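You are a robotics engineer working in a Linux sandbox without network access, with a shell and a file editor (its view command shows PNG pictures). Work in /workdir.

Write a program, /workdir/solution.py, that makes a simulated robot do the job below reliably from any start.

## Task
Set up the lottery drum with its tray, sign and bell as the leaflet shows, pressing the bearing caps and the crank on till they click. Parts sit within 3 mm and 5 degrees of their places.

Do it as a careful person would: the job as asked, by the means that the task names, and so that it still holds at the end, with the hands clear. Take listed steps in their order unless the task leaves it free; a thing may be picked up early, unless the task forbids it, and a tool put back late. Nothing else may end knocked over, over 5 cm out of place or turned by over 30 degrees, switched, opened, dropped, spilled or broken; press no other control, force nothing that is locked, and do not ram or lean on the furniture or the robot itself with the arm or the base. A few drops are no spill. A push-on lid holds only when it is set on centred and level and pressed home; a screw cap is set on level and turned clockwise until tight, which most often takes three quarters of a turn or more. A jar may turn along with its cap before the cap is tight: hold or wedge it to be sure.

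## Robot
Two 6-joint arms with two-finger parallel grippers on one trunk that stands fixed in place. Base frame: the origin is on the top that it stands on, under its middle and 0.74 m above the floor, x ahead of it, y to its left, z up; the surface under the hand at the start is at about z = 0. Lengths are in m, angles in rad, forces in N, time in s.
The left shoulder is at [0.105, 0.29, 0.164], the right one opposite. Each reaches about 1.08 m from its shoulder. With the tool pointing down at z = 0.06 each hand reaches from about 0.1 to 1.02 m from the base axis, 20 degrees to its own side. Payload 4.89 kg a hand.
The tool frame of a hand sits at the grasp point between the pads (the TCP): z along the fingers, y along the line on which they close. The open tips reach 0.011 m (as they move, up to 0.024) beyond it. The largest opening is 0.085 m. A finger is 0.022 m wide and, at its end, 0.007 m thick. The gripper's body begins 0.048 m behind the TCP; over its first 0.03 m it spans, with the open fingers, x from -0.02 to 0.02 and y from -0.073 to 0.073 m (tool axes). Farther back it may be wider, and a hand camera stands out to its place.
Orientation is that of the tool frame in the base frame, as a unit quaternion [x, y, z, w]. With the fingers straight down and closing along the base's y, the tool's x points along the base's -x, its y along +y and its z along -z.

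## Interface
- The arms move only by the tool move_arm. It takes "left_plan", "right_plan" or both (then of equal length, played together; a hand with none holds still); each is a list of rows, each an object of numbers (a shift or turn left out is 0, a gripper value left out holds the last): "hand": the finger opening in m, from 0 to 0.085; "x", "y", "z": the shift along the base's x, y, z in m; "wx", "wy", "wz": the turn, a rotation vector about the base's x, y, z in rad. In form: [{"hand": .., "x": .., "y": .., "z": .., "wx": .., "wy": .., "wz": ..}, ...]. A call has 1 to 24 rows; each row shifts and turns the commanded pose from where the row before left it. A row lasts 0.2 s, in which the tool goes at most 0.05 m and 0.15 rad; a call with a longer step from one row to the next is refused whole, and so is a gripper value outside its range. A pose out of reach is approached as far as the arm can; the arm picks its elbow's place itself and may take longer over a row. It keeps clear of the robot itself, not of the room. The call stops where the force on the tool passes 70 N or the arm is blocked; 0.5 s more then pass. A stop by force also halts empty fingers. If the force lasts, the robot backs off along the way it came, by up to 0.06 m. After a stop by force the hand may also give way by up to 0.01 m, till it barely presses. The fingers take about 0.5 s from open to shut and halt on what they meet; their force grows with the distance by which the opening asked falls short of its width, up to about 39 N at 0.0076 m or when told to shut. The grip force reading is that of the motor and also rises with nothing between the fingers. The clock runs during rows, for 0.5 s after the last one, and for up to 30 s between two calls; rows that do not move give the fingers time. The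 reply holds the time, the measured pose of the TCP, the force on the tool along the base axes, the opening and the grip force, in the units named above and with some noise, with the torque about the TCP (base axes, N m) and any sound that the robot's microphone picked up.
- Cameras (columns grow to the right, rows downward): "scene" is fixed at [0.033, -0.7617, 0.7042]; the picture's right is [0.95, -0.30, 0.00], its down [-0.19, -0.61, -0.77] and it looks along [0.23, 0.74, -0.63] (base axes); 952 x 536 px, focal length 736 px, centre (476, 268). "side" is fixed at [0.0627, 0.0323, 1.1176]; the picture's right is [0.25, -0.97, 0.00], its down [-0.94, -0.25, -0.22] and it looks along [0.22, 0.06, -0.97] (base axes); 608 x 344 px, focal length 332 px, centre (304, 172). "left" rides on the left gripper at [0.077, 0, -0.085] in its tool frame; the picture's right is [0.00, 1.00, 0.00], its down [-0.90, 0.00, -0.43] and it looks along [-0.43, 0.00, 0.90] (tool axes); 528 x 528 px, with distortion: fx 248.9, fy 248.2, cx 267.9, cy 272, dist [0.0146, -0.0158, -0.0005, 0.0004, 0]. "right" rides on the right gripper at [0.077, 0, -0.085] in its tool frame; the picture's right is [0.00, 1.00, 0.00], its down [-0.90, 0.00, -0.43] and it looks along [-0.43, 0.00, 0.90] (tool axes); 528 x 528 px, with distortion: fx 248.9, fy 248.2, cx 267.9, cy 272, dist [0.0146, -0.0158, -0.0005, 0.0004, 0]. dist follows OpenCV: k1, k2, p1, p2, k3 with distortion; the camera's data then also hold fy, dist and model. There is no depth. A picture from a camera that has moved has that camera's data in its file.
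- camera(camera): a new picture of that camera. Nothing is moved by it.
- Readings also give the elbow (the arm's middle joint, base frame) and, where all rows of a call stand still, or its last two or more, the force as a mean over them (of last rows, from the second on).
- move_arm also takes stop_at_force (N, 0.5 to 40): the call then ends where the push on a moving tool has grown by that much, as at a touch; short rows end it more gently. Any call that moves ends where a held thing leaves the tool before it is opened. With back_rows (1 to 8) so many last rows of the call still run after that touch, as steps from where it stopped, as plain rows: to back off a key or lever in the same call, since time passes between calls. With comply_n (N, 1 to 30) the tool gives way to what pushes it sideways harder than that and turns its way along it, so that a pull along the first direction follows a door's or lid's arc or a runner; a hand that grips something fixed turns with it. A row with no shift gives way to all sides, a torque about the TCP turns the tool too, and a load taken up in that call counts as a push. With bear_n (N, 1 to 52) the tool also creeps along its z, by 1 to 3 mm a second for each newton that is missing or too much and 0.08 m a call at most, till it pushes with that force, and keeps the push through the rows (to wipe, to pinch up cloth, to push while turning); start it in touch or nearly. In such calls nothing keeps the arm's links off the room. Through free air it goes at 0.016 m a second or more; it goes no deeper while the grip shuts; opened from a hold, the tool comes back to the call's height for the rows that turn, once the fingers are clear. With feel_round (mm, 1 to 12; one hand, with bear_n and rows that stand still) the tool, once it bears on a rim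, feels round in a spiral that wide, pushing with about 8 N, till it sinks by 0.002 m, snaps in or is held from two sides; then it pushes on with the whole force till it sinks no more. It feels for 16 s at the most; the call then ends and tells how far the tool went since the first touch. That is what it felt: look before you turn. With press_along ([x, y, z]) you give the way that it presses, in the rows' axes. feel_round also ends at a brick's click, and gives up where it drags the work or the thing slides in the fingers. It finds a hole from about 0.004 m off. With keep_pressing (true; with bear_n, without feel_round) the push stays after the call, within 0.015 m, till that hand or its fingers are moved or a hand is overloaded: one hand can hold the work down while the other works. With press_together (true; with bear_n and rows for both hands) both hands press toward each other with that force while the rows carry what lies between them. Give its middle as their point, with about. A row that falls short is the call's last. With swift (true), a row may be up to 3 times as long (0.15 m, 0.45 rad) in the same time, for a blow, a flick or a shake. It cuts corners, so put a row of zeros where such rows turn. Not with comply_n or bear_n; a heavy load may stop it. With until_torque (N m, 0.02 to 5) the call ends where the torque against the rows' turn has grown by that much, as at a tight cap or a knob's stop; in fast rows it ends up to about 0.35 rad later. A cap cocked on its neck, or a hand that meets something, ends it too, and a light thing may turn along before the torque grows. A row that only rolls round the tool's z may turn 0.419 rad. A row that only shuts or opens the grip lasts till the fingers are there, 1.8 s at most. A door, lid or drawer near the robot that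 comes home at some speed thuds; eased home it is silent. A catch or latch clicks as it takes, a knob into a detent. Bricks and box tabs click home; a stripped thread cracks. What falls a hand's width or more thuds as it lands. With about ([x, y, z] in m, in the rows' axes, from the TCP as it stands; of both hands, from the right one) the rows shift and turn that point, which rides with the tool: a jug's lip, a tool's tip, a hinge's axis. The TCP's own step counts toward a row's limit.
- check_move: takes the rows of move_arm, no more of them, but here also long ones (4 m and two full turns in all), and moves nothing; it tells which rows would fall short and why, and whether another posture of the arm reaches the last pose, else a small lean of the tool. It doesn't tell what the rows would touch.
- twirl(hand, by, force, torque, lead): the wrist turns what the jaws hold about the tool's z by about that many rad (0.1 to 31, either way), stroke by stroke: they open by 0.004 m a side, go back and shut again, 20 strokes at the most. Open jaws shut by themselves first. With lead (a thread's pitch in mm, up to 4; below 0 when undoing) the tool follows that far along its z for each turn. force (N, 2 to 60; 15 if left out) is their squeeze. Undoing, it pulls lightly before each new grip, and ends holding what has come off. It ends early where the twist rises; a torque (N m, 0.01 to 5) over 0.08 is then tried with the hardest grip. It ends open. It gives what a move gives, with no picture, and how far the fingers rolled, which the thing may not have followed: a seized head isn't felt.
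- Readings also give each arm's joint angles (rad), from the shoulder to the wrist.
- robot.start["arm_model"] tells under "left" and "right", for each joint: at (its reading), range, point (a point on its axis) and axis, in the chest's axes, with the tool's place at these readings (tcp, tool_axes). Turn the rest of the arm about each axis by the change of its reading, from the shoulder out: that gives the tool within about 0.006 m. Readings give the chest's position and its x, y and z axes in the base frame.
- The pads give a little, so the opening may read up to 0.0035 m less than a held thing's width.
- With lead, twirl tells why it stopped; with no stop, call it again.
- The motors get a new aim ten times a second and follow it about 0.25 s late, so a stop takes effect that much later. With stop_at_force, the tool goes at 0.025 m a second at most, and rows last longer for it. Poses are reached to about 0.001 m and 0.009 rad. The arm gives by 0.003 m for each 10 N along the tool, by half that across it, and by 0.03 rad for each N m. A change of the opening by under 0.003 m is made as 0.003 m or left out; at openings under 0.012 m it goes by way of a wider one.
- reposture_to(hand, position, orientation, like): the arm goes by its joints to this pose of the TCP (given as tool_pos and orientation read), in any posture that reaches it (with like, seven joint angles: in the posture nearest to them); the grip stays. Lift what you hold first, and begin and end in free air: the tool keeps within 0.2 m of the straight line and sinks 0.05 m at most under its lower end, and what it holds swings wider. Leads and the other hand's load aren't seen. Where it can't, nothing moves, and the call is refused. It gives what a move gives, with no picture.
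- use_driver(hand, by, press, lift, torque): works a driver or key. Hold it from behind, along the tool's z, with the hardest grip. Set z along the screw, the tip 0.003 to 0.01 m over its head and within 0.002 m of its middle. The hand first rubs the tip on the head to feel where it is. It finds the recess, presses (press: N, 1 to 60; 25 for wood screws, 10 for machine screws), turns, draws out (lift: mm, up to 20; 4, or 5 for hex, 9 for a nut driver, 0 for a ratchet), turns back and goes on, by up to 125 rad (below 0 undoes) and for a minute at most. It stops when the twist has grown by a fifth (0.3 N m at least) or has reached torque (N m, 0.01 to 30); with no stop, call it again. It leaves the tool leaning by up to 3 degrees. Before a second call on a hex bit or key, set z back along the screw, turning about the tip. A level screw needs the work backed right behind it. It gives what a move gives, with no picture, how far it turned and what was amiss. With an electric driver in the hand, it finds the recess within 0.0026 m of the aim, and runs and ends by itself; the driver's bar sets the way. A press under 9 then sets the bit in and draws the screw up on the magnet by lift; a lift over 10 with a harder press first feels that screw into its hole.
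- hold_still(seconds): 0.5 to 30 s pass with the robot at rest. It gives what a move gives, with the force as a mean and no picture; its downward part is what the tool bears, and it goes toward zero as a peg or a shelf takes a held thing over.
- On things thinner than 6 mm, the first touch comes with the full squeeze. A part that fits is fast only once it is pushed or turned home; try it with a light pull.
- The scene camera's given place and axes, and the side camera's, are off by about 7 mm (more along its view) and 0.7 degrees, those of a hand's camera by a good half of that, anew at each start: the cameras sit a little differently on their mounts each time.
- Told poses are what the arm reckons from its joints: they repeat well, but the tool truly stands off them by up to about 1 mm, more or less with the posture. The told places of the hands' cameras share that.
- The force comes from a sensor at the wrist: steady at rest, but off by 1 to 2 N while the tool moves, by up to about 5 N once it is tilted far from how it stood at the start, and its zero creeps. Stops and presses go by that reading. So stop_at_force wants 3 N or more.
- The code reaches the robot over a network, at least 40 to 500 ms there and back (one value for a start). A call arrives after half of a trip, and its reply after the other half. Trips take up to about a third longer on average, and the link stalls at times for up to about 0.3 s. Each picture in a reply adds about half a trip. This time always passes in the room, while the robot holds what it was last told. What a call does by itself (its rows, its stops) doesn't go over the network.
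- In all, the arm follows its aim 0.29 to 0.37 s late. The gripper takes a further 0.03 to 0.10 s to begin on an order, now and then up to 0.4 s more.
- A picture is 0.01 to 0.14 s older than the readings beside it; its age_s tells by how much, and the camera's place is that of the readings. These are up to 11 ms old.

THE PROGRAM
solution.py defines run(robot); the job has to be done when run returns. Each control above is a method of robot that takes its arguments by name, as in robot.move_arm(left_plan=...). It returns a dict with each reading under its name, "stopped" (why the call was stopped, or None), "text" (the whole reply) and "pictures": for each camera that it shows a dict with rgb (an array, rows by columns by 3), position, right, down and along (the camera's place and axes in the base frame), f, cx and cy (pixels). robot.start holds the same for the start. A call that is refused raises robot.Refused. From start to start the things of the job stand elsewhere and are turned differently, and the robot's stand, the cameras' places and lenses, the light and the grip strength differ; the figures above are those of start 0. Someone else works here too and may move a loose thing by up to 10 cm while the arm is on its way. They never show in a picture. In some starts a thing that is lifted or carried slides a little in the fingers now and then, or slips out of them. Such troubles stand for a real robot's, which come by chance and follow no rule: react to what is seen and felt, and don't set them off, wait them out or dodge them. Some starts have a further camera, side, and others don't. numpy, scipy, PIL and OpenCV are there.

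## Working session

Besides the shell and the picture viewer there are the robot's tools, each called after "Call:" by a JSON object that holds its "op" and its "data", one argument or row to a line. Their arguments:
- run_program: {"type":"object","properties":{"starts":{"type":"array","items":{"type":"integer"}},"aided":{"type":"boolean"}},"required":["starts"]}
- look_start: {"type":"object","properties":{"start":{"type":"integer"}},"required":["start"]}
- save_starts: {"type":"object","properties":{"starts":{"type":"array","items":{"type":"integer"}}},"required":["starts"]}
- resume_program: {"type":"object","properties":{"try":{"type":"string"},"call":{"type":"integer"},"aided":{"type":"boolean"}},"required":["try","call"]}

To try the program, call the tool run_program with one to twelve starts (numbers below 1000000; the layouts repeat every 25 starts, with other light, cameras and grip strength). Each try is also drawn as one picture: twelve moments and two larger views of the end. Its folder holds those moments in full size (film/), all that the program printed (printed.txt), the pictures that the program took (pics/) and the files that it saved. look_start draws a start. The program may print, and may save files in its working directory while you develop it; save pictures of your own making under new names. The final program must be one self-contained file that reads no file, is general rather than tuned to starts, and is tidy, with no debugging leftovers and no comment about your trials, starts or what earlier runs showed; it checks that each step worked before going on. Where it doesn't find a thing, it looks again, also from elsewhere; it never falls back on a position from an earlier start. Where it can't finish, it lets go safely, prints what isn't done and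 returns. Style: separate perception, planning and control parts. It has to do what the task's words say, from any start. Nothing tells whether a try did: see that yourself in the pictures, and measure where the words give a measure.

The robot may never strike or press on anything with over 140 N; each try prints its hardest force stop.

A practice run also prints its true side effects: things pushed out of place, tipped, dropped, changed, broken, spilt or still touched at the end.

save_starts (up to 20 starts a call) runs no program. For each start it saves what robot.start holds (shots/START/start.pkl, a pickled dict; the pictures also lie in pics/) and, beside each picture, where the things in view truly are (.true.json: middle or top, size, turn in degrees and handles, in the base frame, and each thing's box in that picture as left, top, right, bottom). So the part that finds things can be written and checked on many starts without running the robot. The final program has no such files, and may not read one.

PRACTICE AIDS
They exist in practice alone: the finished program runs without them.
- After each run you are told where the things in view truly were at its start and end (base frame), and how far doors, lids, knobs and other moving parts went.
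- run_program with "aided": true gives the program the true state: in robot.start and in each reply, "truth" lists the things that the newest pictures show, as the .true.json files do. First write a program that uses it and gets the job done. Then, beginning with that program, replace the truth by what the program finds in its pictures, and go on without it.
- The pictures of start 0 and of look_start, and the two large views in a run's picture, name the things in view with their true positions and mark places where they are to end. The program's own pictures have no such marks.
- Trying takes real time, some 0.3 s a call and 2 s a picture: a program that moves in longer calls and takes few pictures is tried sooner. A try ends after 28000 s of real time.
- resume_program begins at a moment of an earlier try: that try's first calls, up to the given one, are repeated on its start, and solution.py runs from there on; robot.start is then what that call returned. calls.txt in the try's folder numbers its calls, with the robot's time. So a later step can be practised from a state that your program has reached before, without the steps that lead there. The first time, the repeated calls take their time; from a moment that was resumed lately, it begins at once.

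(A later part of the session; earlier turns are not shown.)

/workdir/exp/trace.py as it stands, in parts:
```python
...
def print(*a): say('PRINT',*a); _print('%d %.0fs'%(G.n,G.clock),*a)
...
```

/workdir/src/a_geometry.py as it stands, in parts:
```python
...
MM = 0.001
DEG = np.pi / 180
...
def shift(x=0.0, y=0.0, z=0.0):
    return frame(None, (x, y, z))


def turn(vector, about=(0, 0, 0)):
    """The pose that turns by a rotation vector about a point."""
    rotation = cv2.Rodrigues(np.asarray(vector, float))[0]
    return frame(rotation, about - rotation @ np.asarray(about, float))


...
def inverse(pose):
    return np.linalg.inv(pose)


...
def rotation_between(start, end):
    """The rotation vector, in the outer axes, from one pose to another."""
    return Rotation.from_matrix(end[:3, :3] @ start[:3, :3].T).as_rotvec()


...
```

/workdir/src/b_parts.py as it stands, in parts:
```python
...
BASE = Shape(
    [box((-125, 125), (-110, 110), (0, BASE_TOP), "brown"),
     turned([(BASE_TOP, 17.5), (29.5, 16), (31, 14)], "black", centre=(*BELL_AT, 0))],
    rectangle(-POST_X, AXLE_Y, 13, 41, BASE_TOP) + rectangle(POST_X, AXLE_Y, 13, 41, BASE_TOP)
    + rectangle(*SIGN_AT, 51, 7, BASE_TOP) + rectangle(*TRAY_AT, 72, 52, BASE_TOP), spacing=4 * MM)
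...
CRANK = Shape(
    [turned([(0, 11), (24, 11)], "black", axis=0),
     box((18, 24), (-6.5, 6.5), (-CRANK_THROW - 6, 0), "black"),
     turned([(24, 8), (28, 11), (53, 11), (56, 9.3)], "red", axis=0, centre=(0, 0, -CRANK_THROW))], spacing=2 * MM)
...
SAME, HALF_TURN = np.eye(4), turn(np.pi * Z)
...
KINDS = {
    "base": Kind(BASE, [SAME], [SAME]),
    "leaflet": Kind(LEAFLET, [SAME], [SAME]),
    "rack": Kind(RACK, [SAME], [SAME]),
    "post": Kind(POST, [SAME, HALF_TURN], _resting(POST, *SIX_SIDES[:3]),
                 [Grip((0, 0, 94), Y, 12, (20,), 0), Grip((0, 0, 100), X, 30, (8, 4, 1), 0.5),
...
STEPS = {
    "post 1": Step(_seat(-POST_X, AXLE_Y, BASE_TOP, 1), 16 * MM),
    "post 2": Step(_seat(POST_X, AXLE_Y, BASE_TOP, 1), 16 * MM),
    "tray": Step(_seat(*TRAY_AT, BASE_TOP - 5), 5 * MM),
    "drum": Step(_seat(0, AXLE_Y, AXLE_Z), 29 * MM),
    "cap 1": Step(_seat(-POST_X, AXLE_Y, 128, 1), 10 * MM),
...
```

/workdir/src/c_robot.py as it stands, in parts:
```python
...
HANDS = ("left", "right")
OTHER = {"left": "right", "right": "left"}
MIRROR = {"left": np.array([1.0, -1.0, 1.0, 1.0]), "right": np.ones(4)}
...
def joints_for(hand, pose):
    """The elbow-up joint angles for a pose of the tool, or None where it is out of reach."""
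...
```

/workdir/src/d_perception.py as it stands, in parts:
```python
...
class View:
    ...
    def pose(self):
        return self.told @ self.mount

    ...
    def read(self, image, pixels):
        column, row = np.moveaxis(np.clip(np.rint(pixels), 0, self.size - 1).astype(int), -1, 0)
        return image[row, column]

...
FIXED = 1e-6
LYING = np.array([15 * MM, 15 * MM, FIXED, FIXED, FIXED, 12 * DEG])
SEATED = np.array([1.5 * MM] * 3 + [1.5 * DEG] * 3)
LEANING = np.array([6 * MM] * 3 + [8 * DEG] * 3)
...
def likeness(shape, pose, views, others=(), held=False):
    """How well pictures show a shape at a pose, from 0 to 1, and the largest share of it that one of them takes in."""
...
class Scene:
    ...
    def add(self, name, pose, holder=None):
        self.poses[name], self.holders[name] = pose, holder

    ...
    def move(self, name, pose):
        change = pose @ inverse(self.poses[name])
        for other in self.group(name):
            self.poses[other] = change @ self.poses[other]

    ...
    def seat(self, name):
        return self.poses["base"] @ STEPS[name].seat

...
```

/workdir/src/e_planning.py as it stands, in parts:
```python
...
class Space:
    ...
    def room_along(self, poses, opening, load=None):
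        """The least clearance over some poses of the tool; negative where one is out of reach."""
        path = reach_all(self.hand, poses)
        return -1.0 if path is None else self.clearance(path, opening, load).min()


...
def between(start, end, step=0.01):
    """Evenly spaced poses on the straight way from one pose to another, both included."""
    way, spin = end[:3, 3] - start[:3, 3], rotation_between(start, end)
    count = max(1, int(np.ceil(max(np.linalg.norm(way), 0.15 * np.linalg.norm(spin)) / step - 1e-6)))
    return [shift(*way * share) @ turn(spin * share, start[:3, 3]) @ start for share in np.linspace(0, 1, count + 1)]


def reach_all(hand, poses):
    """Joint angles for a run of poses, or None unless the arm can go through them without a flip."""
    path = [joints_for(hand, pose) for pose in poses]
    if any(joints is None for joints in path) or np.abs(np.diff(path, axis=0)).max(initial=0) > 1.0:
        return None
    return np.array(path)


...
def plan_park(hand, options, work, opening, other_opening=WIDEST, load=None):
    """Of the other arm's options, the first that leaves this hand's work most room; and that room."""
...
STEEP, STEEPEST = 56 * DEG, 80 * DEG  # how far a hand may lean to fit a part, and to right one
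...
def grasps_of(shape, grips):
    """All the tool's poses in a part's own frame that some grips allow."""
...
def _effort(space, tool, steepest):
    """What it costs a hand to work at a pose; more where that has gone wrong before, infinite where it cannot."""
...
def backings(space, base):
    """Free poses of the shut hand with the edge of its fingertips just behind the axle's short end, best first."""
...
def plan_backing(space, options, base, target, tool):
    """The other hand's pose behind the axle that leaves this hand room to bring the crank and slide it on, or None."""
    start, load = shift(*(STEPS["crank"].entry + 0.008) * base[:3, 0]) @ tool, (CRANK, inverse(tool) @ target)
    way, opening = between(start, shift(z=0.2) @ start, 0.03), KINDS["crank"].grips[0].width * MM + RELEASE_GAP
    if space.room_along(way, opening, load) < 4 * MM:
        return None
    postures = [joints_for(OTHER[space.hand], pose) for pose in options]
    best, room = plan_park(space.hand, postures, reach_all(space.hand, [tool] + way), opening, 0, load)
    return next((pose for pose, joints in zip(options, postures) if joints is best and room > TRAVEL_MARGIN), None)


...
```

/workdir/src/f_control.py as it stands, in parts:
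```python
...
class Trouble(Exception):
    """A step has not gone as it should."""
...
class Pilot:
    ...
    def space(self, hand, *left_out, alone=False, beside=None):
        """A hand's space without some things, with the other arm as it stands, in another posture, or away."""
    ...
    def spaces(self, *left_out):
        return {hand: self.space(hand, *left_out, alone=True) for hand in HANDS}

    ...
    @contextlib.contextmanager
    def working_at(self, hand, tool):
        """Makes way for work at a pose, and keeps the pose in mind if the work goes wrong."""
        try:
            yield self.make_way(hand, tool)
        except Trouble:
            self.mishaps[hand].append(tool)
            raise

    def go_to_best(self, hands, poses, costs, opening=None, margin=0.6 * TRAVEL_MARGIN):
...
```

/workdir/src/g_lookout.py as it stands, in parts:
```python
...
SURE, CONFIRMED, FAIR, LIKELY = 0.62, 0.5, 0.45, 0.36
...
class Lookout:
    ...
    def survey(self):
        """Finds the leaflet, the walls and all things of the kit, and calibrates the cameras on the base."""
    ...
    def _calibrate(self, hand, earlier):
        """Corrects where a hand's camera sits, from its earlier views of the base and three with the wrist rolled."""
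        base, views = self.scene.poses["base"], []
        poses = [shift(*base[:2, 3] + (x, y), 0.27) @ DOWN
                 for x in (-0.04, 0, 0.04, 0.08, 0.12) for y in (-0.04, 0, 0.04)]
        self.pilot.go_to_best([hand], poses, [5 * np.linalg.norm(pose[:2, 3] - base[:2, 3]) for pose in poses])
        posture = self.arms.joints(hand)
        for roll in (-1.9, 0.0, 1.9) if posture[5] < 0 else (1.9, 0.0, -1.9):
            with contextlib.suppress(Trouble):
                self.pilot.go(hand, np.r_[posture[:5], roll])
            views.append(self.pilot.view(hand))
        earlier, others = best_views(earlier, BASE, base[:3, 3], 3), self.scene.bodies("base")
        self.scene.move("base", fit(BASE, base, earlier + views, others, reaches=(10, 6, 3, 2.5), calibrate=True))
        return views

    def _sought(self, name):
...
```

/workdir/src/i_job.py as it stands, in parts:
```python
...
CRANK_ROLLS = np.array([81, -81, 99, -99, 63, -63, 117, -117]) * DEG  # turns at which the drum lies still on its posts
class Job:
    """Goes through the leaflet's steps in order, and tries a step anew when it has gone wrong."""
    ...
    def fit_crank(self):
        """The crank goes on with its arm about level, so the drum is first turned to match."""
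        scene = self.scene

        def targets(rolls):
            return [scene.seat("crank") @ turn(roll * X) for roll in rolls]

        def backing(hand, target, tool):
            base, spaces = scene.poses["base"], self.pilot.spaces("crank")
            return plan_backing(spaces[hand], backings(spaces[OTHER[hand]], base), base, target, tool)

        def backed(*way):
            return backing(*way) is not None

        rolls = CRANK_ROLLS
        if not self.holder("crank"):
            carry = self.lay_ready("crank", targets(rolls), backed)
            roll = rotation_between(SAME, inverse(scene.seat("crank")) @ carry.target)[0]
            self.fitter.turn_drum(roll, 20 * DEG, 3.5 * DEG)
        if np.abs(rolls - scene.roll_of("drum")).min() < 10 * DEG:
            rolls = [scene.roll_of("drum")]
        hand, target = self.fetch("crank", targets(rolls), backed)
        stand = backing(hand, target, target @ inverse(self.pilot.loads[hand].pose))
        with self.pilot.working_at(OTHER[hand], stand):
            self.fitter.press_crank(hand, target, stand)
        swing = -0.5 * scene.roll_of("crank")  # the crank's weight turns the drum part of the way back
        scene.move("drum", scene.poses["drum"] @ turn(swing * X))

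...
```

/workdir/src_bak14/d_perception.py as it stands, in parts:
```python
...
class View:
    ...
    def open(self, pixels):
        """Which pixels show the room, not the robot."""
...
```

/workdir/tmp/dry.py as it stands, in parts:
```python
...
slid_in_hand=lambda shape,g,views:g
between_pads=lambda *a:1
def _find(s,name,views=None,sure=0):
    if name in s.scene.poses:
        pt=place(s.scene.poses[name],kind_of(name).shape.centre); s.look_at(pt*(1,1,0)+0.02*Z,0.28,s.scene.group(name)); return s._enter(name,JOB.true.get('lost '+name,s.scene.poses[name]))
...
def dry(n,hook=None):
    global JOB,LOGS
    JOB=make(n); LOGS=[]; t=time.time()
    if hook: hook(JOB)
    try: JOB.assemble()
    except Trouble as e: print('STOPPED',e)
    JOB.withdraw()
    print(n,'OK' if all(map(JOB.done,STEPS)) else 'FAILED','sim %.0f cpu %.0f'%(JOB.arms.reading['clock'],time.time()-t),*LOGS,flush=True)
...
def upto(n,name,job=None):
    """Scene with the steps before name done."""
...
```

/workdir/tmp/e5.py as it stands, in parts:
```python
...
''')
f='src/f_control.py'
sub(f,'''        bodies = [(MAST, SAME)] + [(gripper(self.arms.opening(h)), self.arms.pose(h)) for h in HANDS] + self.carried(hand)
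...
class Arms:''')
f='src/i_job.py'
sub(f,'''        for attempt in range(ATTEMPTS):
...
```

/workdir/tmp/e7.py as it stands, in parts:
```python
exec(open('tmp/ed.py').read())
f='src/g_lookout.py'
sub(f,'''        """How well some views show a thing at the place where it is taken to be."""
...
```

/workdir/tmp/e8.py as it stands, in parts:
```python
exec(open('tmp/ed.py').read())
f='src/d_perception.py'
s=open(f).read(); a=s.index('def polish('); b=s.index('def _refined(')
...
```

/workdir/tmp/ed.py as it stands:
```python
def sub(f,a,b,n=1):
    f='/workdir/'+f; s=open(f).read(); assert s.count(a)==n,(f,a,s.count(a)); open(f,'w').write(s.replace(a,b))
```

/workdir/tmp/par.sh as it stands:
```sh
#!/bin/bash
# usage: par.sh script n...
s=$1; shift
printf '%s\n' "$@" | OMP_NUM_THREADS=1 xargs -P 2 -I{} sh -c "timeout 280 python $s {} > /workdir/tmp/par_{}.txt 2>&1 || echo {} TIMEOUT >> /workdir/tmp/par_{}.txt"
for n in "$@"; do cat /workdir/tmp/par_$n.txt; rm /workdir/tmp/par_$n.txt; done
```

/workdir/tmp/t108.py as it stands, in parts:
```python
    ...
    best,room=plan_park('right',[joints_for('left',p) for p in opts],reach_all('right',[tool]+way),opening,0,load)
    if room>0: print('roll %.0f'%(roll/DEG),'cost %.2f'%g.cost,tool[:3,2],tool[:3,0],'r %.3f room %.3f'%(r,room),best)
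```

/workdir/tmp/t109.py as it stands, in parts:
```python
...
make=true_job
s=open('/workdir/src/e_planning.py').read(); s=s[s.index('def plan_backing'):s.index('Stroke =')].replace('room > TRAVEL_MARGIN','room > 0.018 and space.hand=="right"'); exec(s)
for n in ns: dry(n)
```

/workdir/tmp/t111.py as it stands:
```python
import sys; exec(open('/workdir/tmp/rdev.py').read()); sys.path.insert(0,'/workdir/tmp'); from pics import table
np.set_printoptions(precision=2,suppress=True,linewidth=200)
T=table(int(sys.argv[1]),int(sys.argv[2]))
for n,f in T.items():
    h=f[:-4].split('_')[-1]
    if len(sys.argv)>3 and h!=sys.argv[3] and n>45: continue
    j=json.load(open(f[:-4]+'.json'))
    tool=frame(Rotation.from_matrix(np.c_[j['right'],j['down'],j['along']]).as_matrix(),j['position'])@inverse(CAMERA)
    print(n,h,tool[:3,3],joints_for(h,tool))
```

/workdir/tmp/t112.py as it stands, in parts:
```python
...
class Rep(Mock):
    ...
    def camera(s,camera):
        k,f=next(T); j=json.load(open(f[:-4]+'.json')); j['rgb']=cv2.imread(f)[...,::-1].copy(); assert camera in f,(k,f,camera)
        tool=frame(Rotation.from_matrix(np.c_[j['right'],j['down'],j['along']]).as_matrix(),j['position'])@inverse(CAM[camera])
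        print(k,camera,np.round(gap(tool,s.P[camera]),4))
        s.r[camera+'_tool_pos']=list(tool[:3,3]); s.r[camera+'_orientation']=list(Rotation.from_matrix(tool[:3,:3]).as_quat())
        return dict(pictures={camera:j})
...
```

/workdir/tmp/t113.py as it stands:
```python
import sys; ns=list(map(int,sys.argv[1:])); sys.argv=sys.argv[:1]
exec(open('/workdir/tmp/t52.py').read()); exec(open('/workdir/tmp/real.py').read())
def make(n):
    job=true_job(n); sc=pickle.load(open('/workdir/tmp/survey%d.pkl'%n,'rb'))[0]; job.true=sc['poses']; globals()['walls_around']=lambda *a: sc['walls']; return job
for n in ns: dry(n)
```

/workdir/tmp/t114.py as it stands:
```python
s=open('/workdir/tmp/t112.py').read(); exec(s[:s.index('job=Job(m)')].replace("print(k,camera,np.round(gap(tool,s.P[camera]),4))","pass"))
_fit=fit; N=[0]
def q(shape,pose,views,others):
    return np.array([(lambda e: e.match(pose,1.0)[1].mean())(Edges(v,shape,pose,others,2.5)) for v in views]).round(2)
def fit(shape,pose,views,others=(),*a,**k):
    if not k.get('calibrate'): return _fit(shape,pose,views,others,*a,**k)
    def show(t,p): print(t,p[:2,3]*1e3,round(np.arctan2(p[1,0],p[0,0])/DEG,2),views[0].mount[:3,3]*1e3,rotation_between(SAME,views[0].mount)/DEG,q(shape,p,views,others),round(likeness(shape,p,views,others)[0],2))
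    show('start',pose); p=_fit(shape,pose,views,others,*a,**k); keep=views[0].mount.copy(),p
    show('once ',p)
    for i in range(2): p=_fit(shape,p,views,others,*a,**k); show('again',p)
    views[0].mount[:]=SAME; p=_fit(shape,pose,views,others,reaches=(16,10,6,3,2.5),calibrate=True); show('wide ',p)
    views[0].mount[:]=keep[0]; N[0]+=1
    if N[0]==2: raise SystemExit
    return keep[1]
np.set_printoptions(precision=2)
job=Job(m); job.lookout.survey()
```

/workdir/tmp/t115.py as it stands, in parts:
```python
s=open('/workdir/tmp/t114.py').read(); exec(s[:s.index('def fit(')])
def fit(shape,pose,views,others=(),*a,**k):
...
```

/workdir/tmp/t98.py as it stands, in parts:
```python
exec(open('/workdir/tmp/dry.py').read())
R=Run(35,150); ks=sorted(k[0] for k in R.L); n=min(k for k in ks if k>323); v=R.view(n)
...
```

View /workdir/tmp/o.png

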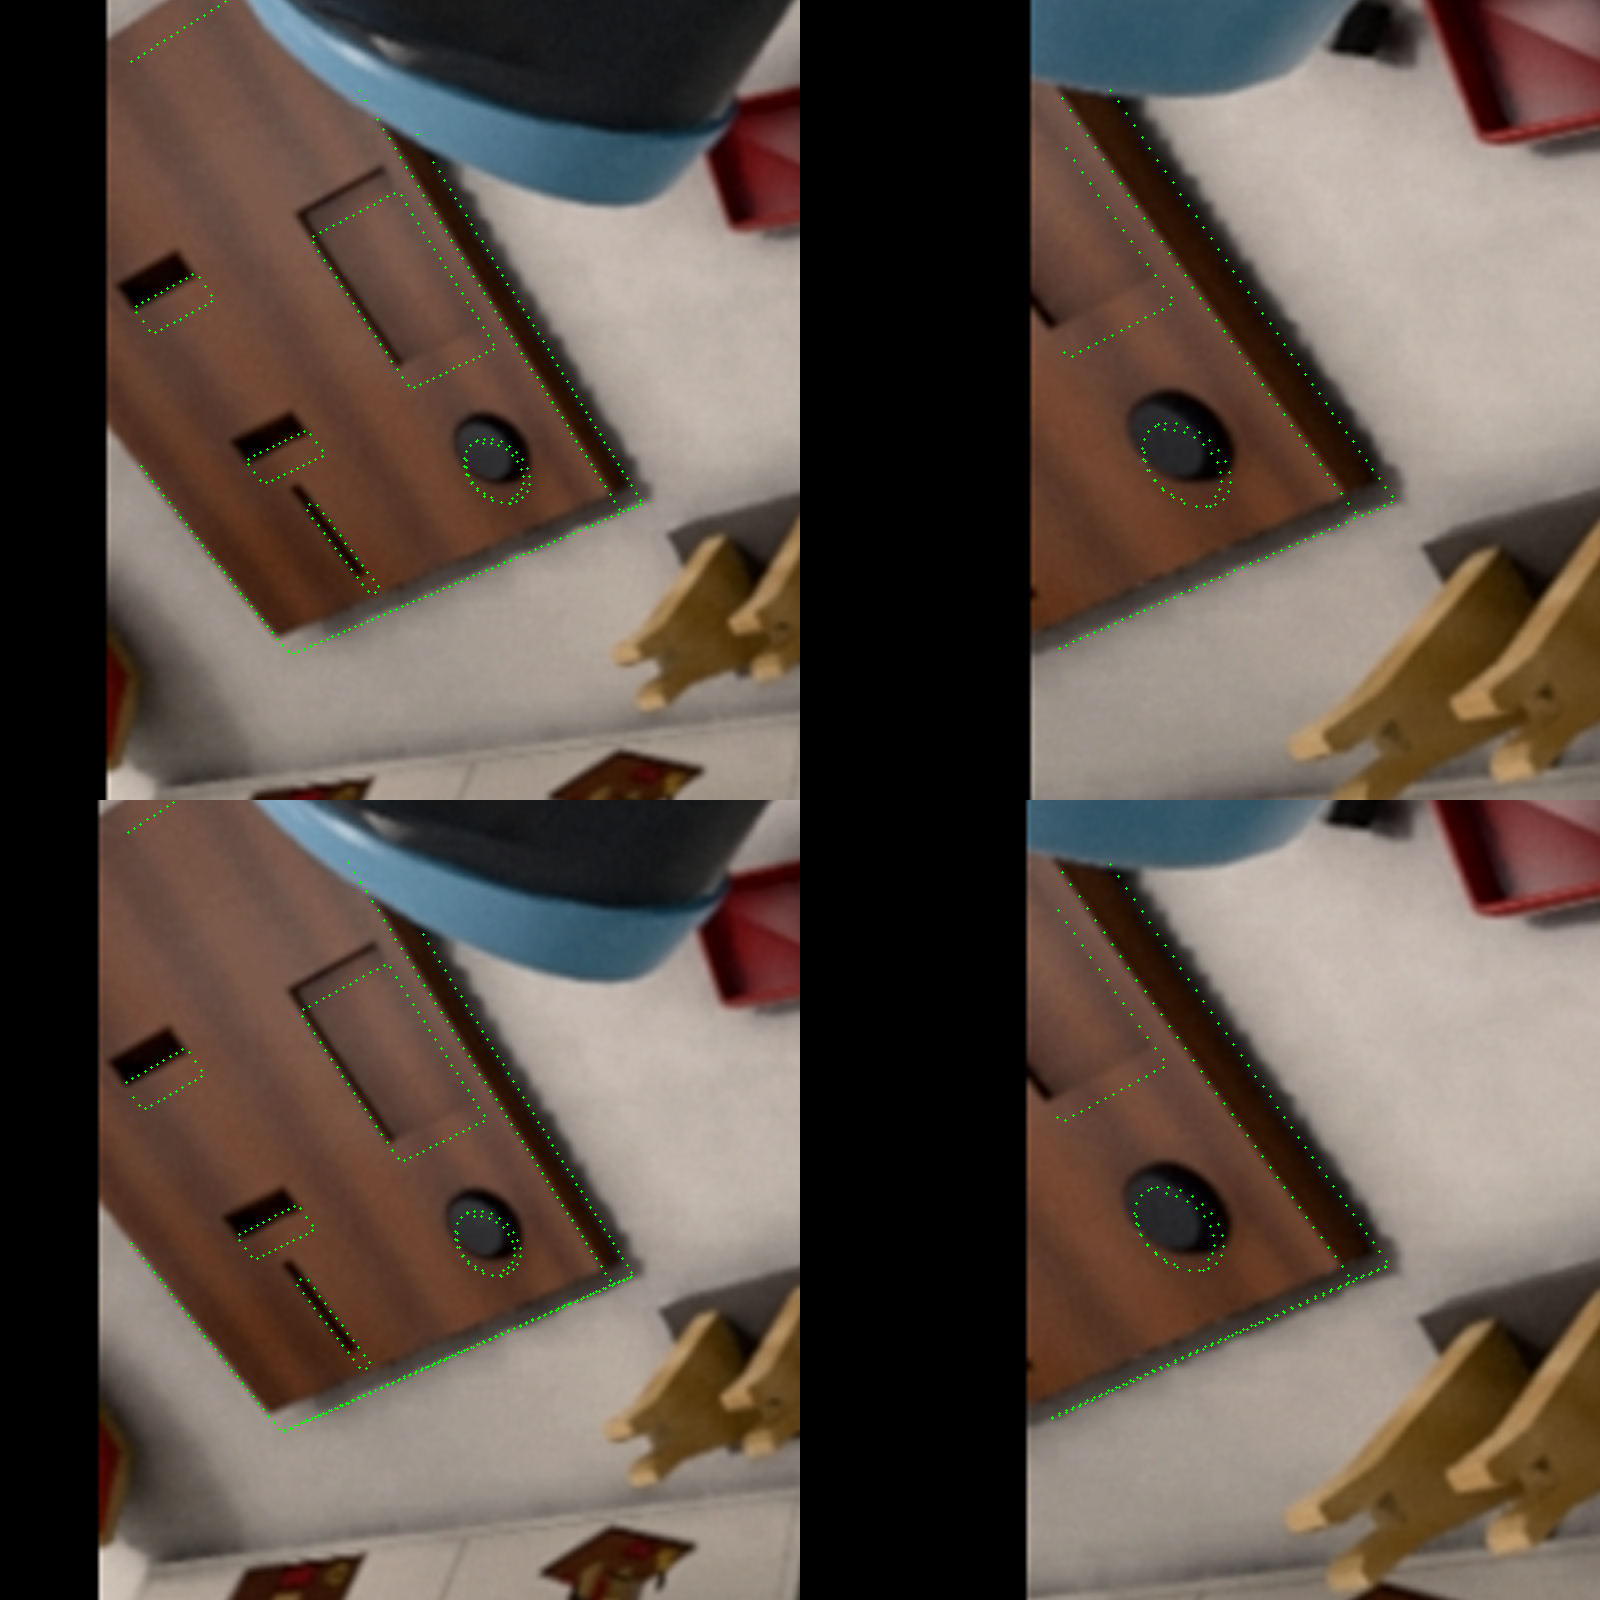

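Call:
{"op": "save_starts", "data": {
  "starts": [48,54,55,56,61,175,177,178,182,24,121,37,38,39,40,41,42,43,44,45]
}}

```text
shots/48: start.pkl, pics/000_scene.true.json, pics/000_right.true.json, pics/000_left.true.json, pics/000_side.true.json
shots/54: start.pkl, pics/000_scene.true.json, pics/000_right.true.json, pics/000_left.true.json, pics/000_side.true.json
shots/55: start.pkl, pics/000_scene.true.json, pics/000_right.true.json, pics/000_left.true.json, pics/000_side.true.json
shots/56: start.pkl, pics/000_scene.true.json, pics/000_right.true.json, pics/000_left.true.json, pics/000_side.true.json
shots/61: start.pkl, pics/000_scene.true.json, pics/000_right.true.json, pics/000_left.true.json, pics/000_side.true.json
shots/175: start.pkl, pics/000_scene.true.json, pics/000_right.true.json, pics/000_left.true.json, pics/000_side.true.json
shots/177: start.pkl, pics/000_scene.true.json, pics/000_right.true.json, pics/000_left.true.json, pics/000_side.true.json
shots/178: start.pkl, pics/000_scene.true.json, pics/000_right.true.json, pics/000_left.true.json, pics/000_side.true.json
shots/182: start.pkl, pics/000_scene.true.json, pics/000_right.true.json, pics/000_left.true.json, pics/000_side.true.json
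shots/24: start.pkl, pics/000_scene.true.json, pics/000_right.true.json, pics/000_left.true.json, pics/000_side.true.json
shots/121: start.pkl, pics/000_scene.true.json, pics/000_right.true.json, pics/000_left.true.json, pics/000_side.true.json
shots/37: start.pkl, pics/000_scene.true.json, pics/000_right.true.json, pics/000_left.true.json, pics/000_side.true.json
shots/38: start.pkl, pics/000_scene.true.json, pics/000_right.true.json, pics/000_left.true.json, pics/000_side.true.json
shots/39: start.pkl, pics/000_scene.true.json, pics/000_right.true.json, pics/000_left.true.json, pics/000_side.true.json
shots/40: start.pkl, pics/000_scene.true.json, pics/000_right.true.json, pics/000_left.true.json, pics/000_side.true.json
shots/41: start.pkl, pics/000_scene.true.json, pics/000_right.true.json, pics/000_left.true.json, pics/000_side.true.json
shots/42: start.pkl, pics/000_scene.true.json, pics/000_right.true.json, pics/000_left.true.json, pics/000_side.true.json
shots/43: start.pkl, pics/000_scene.true.json, pics/000_right.true.json, pics/000_left.true.json, pics/000_side.true.json
shots/44: start.pkl, pics/000_scene.true.json, pics/000_right.true.json, pics/000_left.true.json, pics/000_side.true.json
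shots/45: start.pkl, pics/000_scene.true.json, pics/000_right.true.json, pics/000_left.true.json, pics/000_side.true.json
```

```bash
cd /workdir && cat > tmp/t116.py <<'EOF'
import sys; sys.argv=[sys.argv[0],*sys.argv[1].split('-')]
s=open('/workdir/tmp/t114.py').read(); exec(s[:s.index('def fit(')])
OUT={'old':[], 'new':[]}; LAST={}
def fit(shape,pose,views,others=(),*a,**k):
    if not k.get('calibrate'): return _fit(shape,pose,views,others,*a,**k)
    def note(t,p): OUT[t].append((p,q(shape,p,views,others),likeness(shape,p,views[-3:],others)[0])); LAST[t]=p
    p=_fit(shape,LAST.get('new',pose),views[-3:],others,np.r_[LYING[:5],FIXED],reaches=(14,10,6,3),calibrate=True)
    p=_fit(shape,p,views,others,reaches=(6,3,2.5),calibrate=True); note('new',p)
    views[0].mount[:]=SAME; p=_fit(shape,pose,views,others,*a,**k); note('old',p); N[0]+=1
    if N[0]==2:
        for t,((a,qa,la),(b,qb,lb)) in OUT.items(): print(n,t,'dyaw %.2f'%(rotation_between(a,b)[2]/DEG),'d',(b-a)[:2,3]*1e3,qa[:-3],qb[:-3],'%.2f %.2f'%(la,lb))
        raise SystemExit
    return p
np.set_printoptions(precision=2)
job=Job(m); job.lookout.survey()
EOF
timeout 500 tmp/par.sh tmp/t116.py 42-58 42-176 42-60 42-48 42-54 42-55 42-56 42-61 42-175 42-177 42-178 42-182 36-24 36-121 36-37 36-38 36-39 36-40 36-41 36-42 36-43 36-44 36-45 2>&1 | cut -c1-150
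```

```text
58 old dyaw -1.22 d [-1.1   0.28] [0.86 0.9  0.8 ] [0.42 0.37] 0.92 0.88
58 new dyaw 0.13 d [-1.08  0.19] [0.86 0.9  0.8 ] [0.62 0.51] 0.92 0.88
176 old dyaw -0.13 d [ 0.18 -0.87] [0.77 0.83 0.79] [0.74] 0.94 0.91
176 new dyaw -0.13 d [ 0.18 -0.86] [0.77 0.83 0.79] [0.74] 0.94 0.91
60 old dyaw 0.21 d [-0.31  0.24] [0.68 0.8  0.94] [0.78] 0.90 0.89
60 new dyaw 0.21 d [-0.3   0.24] [0.68 0.8  0.94] [0.78] 0.90 0.89
48 old dyaw -0.07 d [-0.09 -0.04] [0.82 0.81 0.78] [0.82] 0.89 0.89
48 new dyaw -0.08 d [-0.09 -0.04] [0.82 0.81 0.78] [0.82] 0.89 0.89
54 old dyaw -0.12 d [ 0.48 -0.23] [0.89 0.87 0.86] [0.78 0.68] 0.91 0.92
54 new dyaw -0.13 d [ 0.49 -0.24] [0.89 0.87 0.86] [0.78 0.67] 0.91 0.92
55 old dyaw 0.08 d [0.47 0.82] [0.75 0.76] [0.71 0.84 0.78] 0.86 0.82
55 new dyaw 0.09 d [0.47 0.83] [0.75 0.76] [0.71 0.84 0.78] 0.86 0.83
56 old dyaw -0.12 d [-0.02 -0.28] [0.85 0.79 0.79] [0.78] 0.90 0.91
56 new dyaw -0.13 d [-0.02 -0.28] [0.85 0.79 0.79] [0.78] 0.90 0.91
61 old dyaw 0.02 d [-0.18  0.41] [0.85 0.81 0.89] [0.8] 0.91 0.90
61 new dyaw 0.01 d [-0.18  0.41] [0.85 0.81 0.89] [0.8] 0.91 0.90
175 old dyaw -0.06 d [ 0.55 -0.33] [0.83 0.87 0.77] [0.86 0.74] 0.88 0.91
175 new dyaw -0.06 d [ 0.55 -0.33] [0.83 0.87 0.77] [0.86 0.74] 0.88 0.91
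177 old dyaw -0.04 d [ 0.09 -0.06] [0.78 0.82 0.77] [0.81 0.64] 0.92 0.90
177 new dyaw -0.04 d [ 0.09 -0.06] [0.78 0.82 0.77] [0.81 0.64] 0.92 0.90
178 old dyaw -0.03 d [-0.    0.12] [0.85 0.71 0.61] [0.66] 0.89 0.91
178 new dyaw -0.04 d [-0.    0.12] [0.85 0.72 0.61] [0.66] 0.89 0.91
182 old dyaw -0.12 d [-0.62 -0.33] [0.85 0.74 0.88] [0.62] 0.87 0.87
182 new dyaw -0.11 d [-0.63 -0.33] [0.85 0.74 0.88] [0.62] 0.87 0.86
24 old dyaw 0.09 d [0.22 0.11] [0.84 0.84 0.8 ] [0.87 0.84] 0.92 0.94
24 new dyaw 0.10 d [0.23 0.11] [0.84 0.84 0.79] [0.87 0.84] 0.92 0.94
37 old dyaw -0.09 d [0.4  0.54] [0.8  0.86 0.83] [0.87 0.55] 0.92 0.91
37 new dyaw -0.09 d [0.4  0.53] [0.8  0.86 0.83] [0.87 0.55] 0.92 0.91
38 old dyaw -0.08 d [-0.49  0.14] [0.87 0.91 0.82] [0.86 0.79] 0.92 0.90
38 new dyaw -0.08 d [-0.49  0.15] [0.87 0.91 0.82] [0.86 0.79] 0.92 0.90
39 old dyaw -0.05 d [0.94 0.72] [0.86 0.8  0.86] [0.8] 0.92 0.91
39 new dyaw -0.06 d [0.93 0.72] [0.86 0.8  0.86] [0.8] 0.92 0.91
40 old dyaw -0.02 d [-0.73  0.4 ] [0.9  0.88 0.81] [0.77 0.62] 0.88 0.86
40 new dyaw -0.03 d [-0.73  0.4 ] [0.9  0.88 0.82] [0.77 0.62] 0.88 0.86
41 old dyaw 0.14 d [ 0.1  -0.37] [0.88 0.81 0.72] [0.57] 0.81 0.81
41 new dyaw 0.13 d [ 0.1  -0.36] [0.88 0.81 0.72] [0.57] 0.81 0.81
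42 old dyaw -0.02 d [ 1.32 -0.39] [0.81 0.87 0.73] [0.77] 0.90 0.89
42 new dyaw -0.02 d [ 1.32 -0.39] [0.81 0.87 0.74] [0.77] 0.90 0.89
43 old dyaw 0.02 d [-0.14  0.44] [0.89 0.75 0.8 ] [0.82] 0.89 0.89
43 new dyaw 0.02 d [-0.14  0.44] [0.89 0.75 0.8 ] [0.83] 0.89 0.89
44 old dyaw 0.04 d [ 0.55 -0.35] [0.89 0.82 0.75] [0.72] 0.91 0.88
44 new dyaw 0.04 d [ 0.55 -0.35] [0.89 0.82 0.75] [0.72] 0.91 0.88
45 old dyaw 0.01 d [0.5  0.25] [0.8] [0.86 0.86 0.85] 0.91 0.88
45 new dyaw 0.02 d [0.5  0.26] [0.8] [0.86 0.86 0.85] 0.91 0.89
```

```bash
cd /workdir && cp -r src src_bak16 && cat > tmp/e1.py <<'EOF'
exec(open('tmp/ed.py').read())
sub('src/d_perception.py','''SEATED = np.array([1.5''','''UNTURNED = np.r_[LYING[:5], FIXED]
SEATED = np.array([1.5''')
sub('src/g_lookout.py','''        self.scene.move("base", fit(BASE, base, earlier + views, others, reaches=(10, 6, 3, 2.5), calibrate=True))
        return views
''','''        # Only the views from elsewhere can tell a turned base from a turned camera.
        base = fit(BASE, base, views, others, UNTURNED, reaches=(14, 10, 6, 3), calibrate=True)
        base = fit(BASE, base, earlier + views, others, reaches=(6, 3, 2.5), calibrate=True)
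        if likeness(BASE, base, views, others)[0] < CONFIRMED:
            self.pilot.mounts[hand][:] = SAME
            self.scene.doubtful.add("base")
            raise Trouble("the base is not where it was")
        self.scene.move("base", base)
        return views
''')
sub('src/e_planning.py','''    if space.room_along(way, opening, load) < 4 * MM:
        return None
''','''    crossed = base[1, 0] * MIRROR[space.hand][1] > 0.7
    if crossed or space.room_along(way, opening, load) < 4 * MM:
        return None
''')
sub('src/f_control.py','''    def working_at(self, hand, tool):
        """Makes way for work at a pose, and keeps the pose in mind if the work goes wrong."""
''','''    def working_at(self, hand, tool, *others):
        """Makes way for work at a pose.  If that goes wrong, keeps the pose in mind, and any of the other hand."""
''')
sub('src/f_control.py','''            self.mishaps[hand].append(tool)
''','''            self.mishaps[hand].append(tool)
            self.mishaps[OTHER[hand]] += others
''')
sub('src/i_job.py','''        stand = backing(hand, target, target @ inverse(self.pilot.loads[hand].pose))
        with self.pilot.working_at(OTHER[hand], stand):
''','''        tool = target @ inverse(self.pilot.loads[hand].pose)
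        stand = backing(hand, target, tool)
        with self.pilot.working_at(OTHER[hand], stand, tool):
''')
sub('tmp/dry.py','between_pads=lambda *a:1\n','between_pads=lambda *a:1\nlikeness=lambda *a,**k:(1,1)\n')
EOF
python tmp/e1.py; (OMP_NUM_THREADS=1 timeout 120 python -u tmp/t113.py 176 > tmp/o1.txt 2>&1) & (OMP_NUM_THREADS=1 timeout 120 python -u tmp/t112.py 42 60 | tail -4; OMP_NUM_THREADS=1 timeout 120 python -u tmp/t113.py 60) > tmp/o2.txt 2>&1; wait; cut -c1-300 tmp/o1.txt tmp/o2.txt; python tmp/t111.py 42 60 | tail -42
```

```text
176 OK sim 551 cpu 22 post 1:r/12/0-0°/0.7 post 2:r/12/0-0°/0.4 tray:r/70/0-0°/1.5 drum:r/54/0-0°/0.3 cap 1:r/37/15-15°/1.7 cap 2:r/37/15-15°/1.8 roll -81 crank:l/22/0-9°/1.0 roll -0 sign:r/6/0-0°/0.5 bell:r/16/0-0°/0.0 roll -0
[array([-0.993, -0.117,  0.   ,  0.667]), array([ 0.151, -0.988,  0.   ,  0.543])]
left [ 1.16 -4.85  1.65] [ 0.387 -0.393  0.142] [-3.142  3.142]
right [-1.634 -2.354  0.121] [-0.013 -0.102 -0.507] [-0.101  3.142]
uncalibrated []
60 OK sim 557 cpu 40 post 1:l/12/0-0°/0.5 post 2:l/12/0-0°/0.1 tray:r/50/0-0°/1.2 drum:r/54/0-0°/0.1 cap 1:r/37/15-15°/1.8 cap 2:r/37/15-15°/1.6 roll -99 np crank:l/22/0-9°/0.9 roll 0 sign:r/6/0-0°/0.5 bell:l/16/0-0°/0.4 roll 0
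329 right [0.32 0.03 0.27] [0.78 0.03 1.73 1.77 1.57 0.27]
335 right [0.35 0.09 0.27] [ 0.82  0.2   1.54  1.75  1.57 -0.23]
338 right [0.27 0.   0.27] [ 0.88 -0.21  2.08  2.2   1.69  0.33]
343 left [0.31 0.05 0.24] [ 0.58 -0.17  2.02  1.9   1.42 -1.21]
344 left [0.31 0.05 0.24] [ 0.59 -0.17  2.02  1.9   1.42 -1.21]
355 left [0.32 0.03 0.27] [ 0.7  -0.08  1.84  1.76  1.57 -0.88]
358 left [0.32 0.03 0.27] [ 0.7  -0.09  1.85  1.77  1.57  1.21]
363 left [ 0.19 -0.25  0.23] [1.19 0.43 1.33 1.77 1.57 2.46]
366 left [ 0.19 -0.25  0.09] [1.19 0.55 1.53 2.09 1.57 2.46]
371 left [ 0.19 -0.25  0.03] [1.18 0.63 1.58 2.21 1.57 2.48]
380 right [0.23 0.04 0.23] [ 1.17 -0.06  2.18  2.55  2.03  1.38]
382 right [0.23 0.04 0.13] [1.17 0.14 2.31 2.88 2.03 1.38]
385 left [ 0.41 -0.04  0.24] [ 0.75  0.25  1.54  1.72  1.7  -2.61]
387 left [ 0.41 -0.04  0.13] [ 0.75  0.35  1.72  1.99  1.7  -2.61]
429 left [ 0.26 -0.01  0.27] [ 0.85 -0.08  1.85  1.77  1.57 -1.76]
432 left [ 0.28 -0.03  0.27] [1.03 0.16 1.6  1.54 1.95 0.55]
437 right [0.32 0.1  0.23] [0.97 0.63 1.03 1.02 1.8  2.83]
439 right [0.32 0.1  0.21] [0.97 0.63 1.05 1.05 1.8  2.83]
450 right [0.32 0.03 0.27] [0.78 0.03 1.74 1.78 1.57 2.35]
453 right [0.32 0.03 0.27] [0.78 0.04 1.74 1.77 1.57 0.26]
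454 left [0.4  0.29 0.66] [ 0.   -0.    0.66  0.66  1.57  0.  ]
455 right [0.32 0.03 0.27] [0.78 0.04 1.74 1.77 1.57 0.26]
460 left [0.36 0.35 0.23] [-0.22 -0.52  2.24  1.72  1.58 -0.17]
462 left [0.36 0.35 0.16] [-0.22 -0.45  2.41  1.96  1.58 -0.17]
466 left [0.36 0.35 0.1 ] [-0.23 -0.35  2.54  2.19  1.57 -0.17]
473 left [0.22 0.05 0.15] [ 0.81 -0.16  2.23  2.08  1.57  0.59]
475 left [0.22 0.05 0.13] [ 0.81 -0.13  2.27  2.15  1.57  0.59]
484 left [0.22 0.06 0.15] [ 0.81 -0.16  2.24  2.08  1.57  0.58]
489 left [ 0.1  -0.23  0.23] [ 1.3   0.38  1.43  1.8   1.57 -0.3 ]
491 left [ 0.1  -0.23  0.15] [ 1.3   0.44  1.56  1.99  1.57 -0.3 ]
497 left [ 0.1  -0.23  0.09] [ 1.3   0.5   1.62  2.12  1.57 -0.32]
503 left [ 0.2  -0.05  0.29] [ 1.   -0.03  1.74  1.71  1.58 -1.32]
506 left [ 0.2  -0.05  0.14] [ 1.    0.09  2.02  2.11  1.58 -1.32]
514 left [ 0.2  -0.05  0.17] [ 1.01  0.06  1.98  2.04  1.58 -1.31]
520 left [ 0.19 -0.07  0.17] [ 1.22  0.17  1.88  1.98  1.92 -1.39]
527 left [ 0.33 -0.1   0.17] [ 0.82  0.48  1.38  1.43  1.45 -1.31]
530 left [ 0.28 -0.03  0.27] [ 0.85  0.01  1.76  1.77  1.57 -1.25]
535 left [ 0.28 -0.03  0.27] [1.02 0.16 1.6  1.54 1.95 0.54]
538 left [0.31 0.04 0.24] [ 0.65 -0.13  1.97  1.87  1.5  -1.14]
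539 left [0.31 0.04 0.24] [ 0.65 -0.13  1.97  1.87  1.5  -1.14]
550 left [0.32 0.03 0.27] [ 0.7  -0.08  1.84  1.76  1.57 -0.87]
554 left [0.32 0.03 0.27] [ 0.7  -0.08  1.85  1.77  1.57  1.23]
```

```bash
cd /workdir && cat > tmp/t117.py <<'EOF'
import sys; ns=list(map(int,sys.argv[1:])); sys.argv=sys.argv[:1]
exec(open('/workdir/tmp/t52.py').read())
ATTEMPTS=8; _make=make
def make(n):
    if n<10000: return _make(n)
    job=_make(n%24); R=np.random.default_rng(n)
    for k,p in job.true.items():
        if k[0]!='_': job.true[k]=shift(*R.normal(0,0.003,2))@turn(R.normal(0,1.5)*DEG*Z,p[:3,3])@p
    return job
for n in ns:
    try: dry(n)
    except SystemExit: print(n,'FAILED exit')
EOF
mkdir -p tmp/mass && rm -f tmp/mass/* && (for i in $(seq 0 95); do echo $((10008+i)); echo $((500+i)); done | OMP_NUM_THREADS=1 xargs -P 2 -I{} sh -c "timeout 240 python -u tmp/t117.py {} > tmp/mass/{}.txt 2>&1 || echo {} TIMEOUT >> tmp/mass/{}.txt")
```

```text
Still running in the background as job /tmp/bash_jobs.1000/80b18ddbf892 (pid 19324).
```

```bash
cd /workdir && ls tmp/mass | wc -l; grep -L " OK " tmp/mass/*; for f in tmp/mass/*; do if [ $(wc -l < $f) -gt 1 ]; then echo "== $f"; cut -c1-260 $f | head -14; fi; done
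```

```text
43
tmp/mass/10029.txt
tmp/mass/520.txt
```

```bash
cd /workdir && sleep 560; ls tmp/mass | wc -l; for f in tmp/mass/*; do if [ $(wc -l < $f) -gt 1 ] || grep -q TIMEOUT $f; then echo "== $f"; cut -c1-260 $f | head -14; fi; done
```

```text
104
== tmp/mass/10042.txt
NO ROUTE left ['crank:l/22/0-9°/1.0'] pans [-3.14  3.14] w 0.042 load None ['pick', 'pick', '_approach', 'go_over', 'route']
    [ 1.35 -0.    0.65  0.65  1.57 -0.  ] [0.   0.06 0.66] {} rise to 0.66 {}
    [ 1.19  0.55  1.54  2.09  1.57 -0.68] [ 0.18 -0.25  0.09] {'bell4': 27} rise to 0.32 {'gripper15': 21}
    other [ 0.95 -0.    0.65  0.65  1.57  0.  ] [ 0.15 -0.07  0.66]
crank: there is no free way for the left hand.
10042 OK sim 609 cpu 50 post 1:l/12/0-0°/0.5 post 2:l/12/0-0°/0.1 tray:r/50/0-0°/1.2 drum:r/54/0-0°/0.1 cap 1:r/37/15-15°/1.7 cap 2:r/37/15-15°/1.8 roll -81 crank:l/22/0-9°/1.0 roll -81 crank:l/22/0-9°/1.5 roll 0 sign:r/6/0-0°/0.5 bell:l/16/0-0°/0.4 roll 0
== tmp/mass/538.txt
NO ROUTE left ['crank:l/22/0-9°/1.4'] pans [-3.14  3.14] w 0.042 load None ['pick', 'pick', '_approach', 'go_over', 'route']
    [ 1.35 -0.    0.65  0.65  1.57  0.  ] [0.   0.06 0.66] {} rise to 0.66 {}
    [ 1.26  0.6   1.44  2.05  1.57 -0.66] [ 0.14 -0.28  0.09] {'gripper15': -75, 'otherarm': -23} rise to 0.15 {'gripper15': -60, 'otherarm': -57}
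    other [ 0.82 -0.53  2.27  2.07  1.67  0.28] [ 0.22 -0.09  0.27]
crank: there is no free way for the left hand.
NO ROUTE left ['crank:l/22/0-9°/1.9'] pans [-3.14  3.14] w 0.042 load None ['pick', 'pick', '_approach', 'go_over', 'route']
    [ 1.35 -0.    0.65  0.65  1.57  0.  ] [0.   0.06 0.66] {} rise to 0.66 {}
    [ 1.26  0.6   1.44  2.05  1.57 -0.66] [ 0.14 -0.28  0.09] {'gripper15': -71, 'otherarm': -25} rise to 0.19 {'gripper15': -49, 'otherarm': -51}
    other [ 0.71 -0.24  1.98  1.74  1.57 -1.9 ] [ 0.26 -0.07  0.27]
crank: there is no free way for the left hand.
NO ROUTE left ['crank:l/22/0-9°/2.4'] pans [-3.14  3.14] w 0.042 load None ['pick', 'pick', '_approach', 'go_over', 'route']
    [ 1.35 -0.    0.65  0.65  1.57  0.  ] [0.   0.06 0.66] {} rise to 0.66 {}
    [ 1.26  0.6   1.44  2.05  1.57 -0.66] [ 0.14 -0.28  0.09] {'gripper15': -64, 'otherarm': -25} rise to 0.09 {'gripper15': -64, 'otherarm': -25}
    other [ 0.71 -0.24  1.98  1.74  1.57  0.19] [ 0.26 -0.07  0.27]
== tmp/mass/545.txt
crank: no hand has room at its place.
crank: no hand has room at its place.
crank: no hand has room at its place.
crank: no hand has room at its place.
crank: no hand has room at its place.
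545 TIMEOUT
```

```bash
cd /workdir && tail -3 tmp/mass/538.txt | cut -c1-300; cat > tmp/t118.py <<'EOF'
import sys; n=int(sys.argv[1]); sys.argv=sys.argv[:1]
exec(open('/workdir/tmp/t117.py').read().replace('for n in ns:','for _ in []:'))
job=upto(n,'crank'); sc=job.scene; base=sc.poses['base']; sp=job.pilot.spaces('crank')
for k in 'base rack bell crank leaflet'.split(): p=sc.poses[k]; print(k,p[:3,3],round(np.arctan2(p[1,0],p[0,0])/DEG))
print({h:np.array(sp[h].pans) for h in HANDS})
for h in HANDS:
  opts=backings(sp[OTHER[h]],base); print(h,len(opts),'backings by the other hand'); out=[]
  for roll in CRANK_ROLLS:
    target=sc.seat('crank')@turn(roll*X)
    for g in grasps_of(CRANK,KINDS['crank'].grips):
      tool=target@g.tool
      if g.cost or not np.isfinite(_effort(sp[h],tool,STEEP)): continue
      start,load=shift(*(STEPS["crank"].entry + 0.008) * base[:3, 0]) @ tool, (CRANK, inverse(tool) @ target)
      way,opening=between(start, shift(z=0.2) @ start, 0.03),0.033
      r=sp[h].room_along(way,opening,load); q=reach_all(h,[tool]+way)
      if q is None: continue
      out.append((r,roll,tool,why(sp[h],q,opening,load),plan_park(h,[joints_for(OTHER[h],p) for p in opts],q,opening,0,load)[1] if r>0 else -9))
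  for r,roll,tool,w,room in sorted(out,key=lambda o:(-min(o[0],0.004),-o[4]))[:4]: print('  r %.3f roll %.0f'%(r,roll/DEG),tool[:3,2],w,'room %.3f'%room)
EOF
OMP_NUM_THREADS=1 timeout 200 python -u tmp/t118.py 545 | cut -c1-200; OMP_NUM_THREADS=1 timeout 200 python -u tmp/t118.py 538 | cut -c1-200
```

```text
crank: there is no free way for the left hand.
STOPPED gave up on the crank
538 FAILED sim 393 cpu 186 post 1:l/12/0-0°/0.4 post 2:l/12/0-0°/0.1 tray:r/50/0-0°/1.1 drum:r/54/0-0°/0.2 cap 1:l/37/15-15°/1.5 cap 2:r/37/15-15°/1.6 roll -81 np np crank:l/22/0-9°/1.4 roll -81 np np crank:l/22/0-9°/1.9 roll -81 np np crank:l/22/0-9°/2.4 roll -81 np np crank:l/22/0-9°/2.9 roll -81 
base [0.32 0.28 0.  ] -29
rack [0.49 0.48 0.  ] 15
bell [ 0.21 -0.09  0.  ] -9
crank [0.2  0.07 0.01] -138
leaflet [0.64 0.2  0.  ] -8
{'left': array([-3.14,  3.14]), 'right': array([-3.14,  3.14])}
left 2 backings by the other hand
  r 0.008 roll -63 [-0.01  0.51 -0.86] {'post3': 7, 'drum6': -2, 'cap10': 4} room -0.023
  r 0.008 roll -63 [ 0.22  0.4  -0.89] {'post3': 7, 'drum6': -2, 'cap10': 4} room -0.026
  r 0.007 roll -81 [ 0.3   0.01 -0.95] {'post3': 7, 'drum6': -2, 'cap10': 3} room -0.026
  r 0.008 roll -81 [ 0.3   0.01 -0.95] {'post3': 7, 'drum6': -2, 'cap10': 3} room -0.026
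right 0 backings by the other hand
  r 0.007 roll -81 [ 0.3   0.01 -0.95] {'post3': 7, 'drum6': -2, 'cap10': 4} room -1.000
  r 0.008 roll -81 [ 0.3   0.01 -0.95] {'post3': 7, 'drum6': -2, 'cap10': 4} room -1.000
  r 0.008 roll -81 [ 0.08  0.14 -0.99] {'post3': 7, 'drum6': -2, 'cap10': 4} room -1.000
  r 0.008 roll -81 [ 0.08  0.14 -0.99] {'post3': 7, 'drum6': -2, 'cap10': 4} room -1.000
base [ 0.3  -0.07  0.  ] 94
rack [0.37 0.28 0.  ] 6
bell [ 0.19 -0.38  0.  ] 22
crank [ 0.2  -0.26  0.01] -110
leaflet [ 0.58 -0.03  0.  ] 7
{'left': array([-3.14,  3.14]), 'right': array([-0.81,  3.14])}
left 16 backings by the other hand
  r 0.008 roll 81 [ 0.13  0.27 -0.95] {'plane2': 29, 'post3': 7, 'drum6': -2, 'cap10': 3} room 0.040
  r 0.007 roll 81 [ 0.13  0.27 -0.95] {'plane2': 29, 'post3': 7, 'drum6': -2, 'cap10': 3} room 0.040
  r 0.008 roll -81 [-0.17  0.25 -0.95] {'post3': 7, 'drum6': -2, 'cap10': 4} room 0.040
  r 0.008 roll -81 [-0.16 -0.01 -0.99] {'post3': 7, 'drum6': -2, 'cap10': 4} room 0.040
right 21 backings by the other hand
  r 0.008 roll -63 [-0.46  0.23 -0.86] {'post3': 7, 'drum6': -2, 'cap10': 3} room -0.006
  r 0.008 roll -63 [-0.46  0.23 -0.86] {'post3': 7, 'drum6': -2, 'cap10': 3} room -0.006
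  r 0.008 roll -63 [-0.45 -0.03 -0.89] {'post3': 7, 'drum6': -2, 'cap10': 3} room -0.006
  r 0.008 roll -63 [-0.45 -0.03 -0.89] {'post3': 7, 'drum6': -2, 'cap10': 3} room -0.006
```

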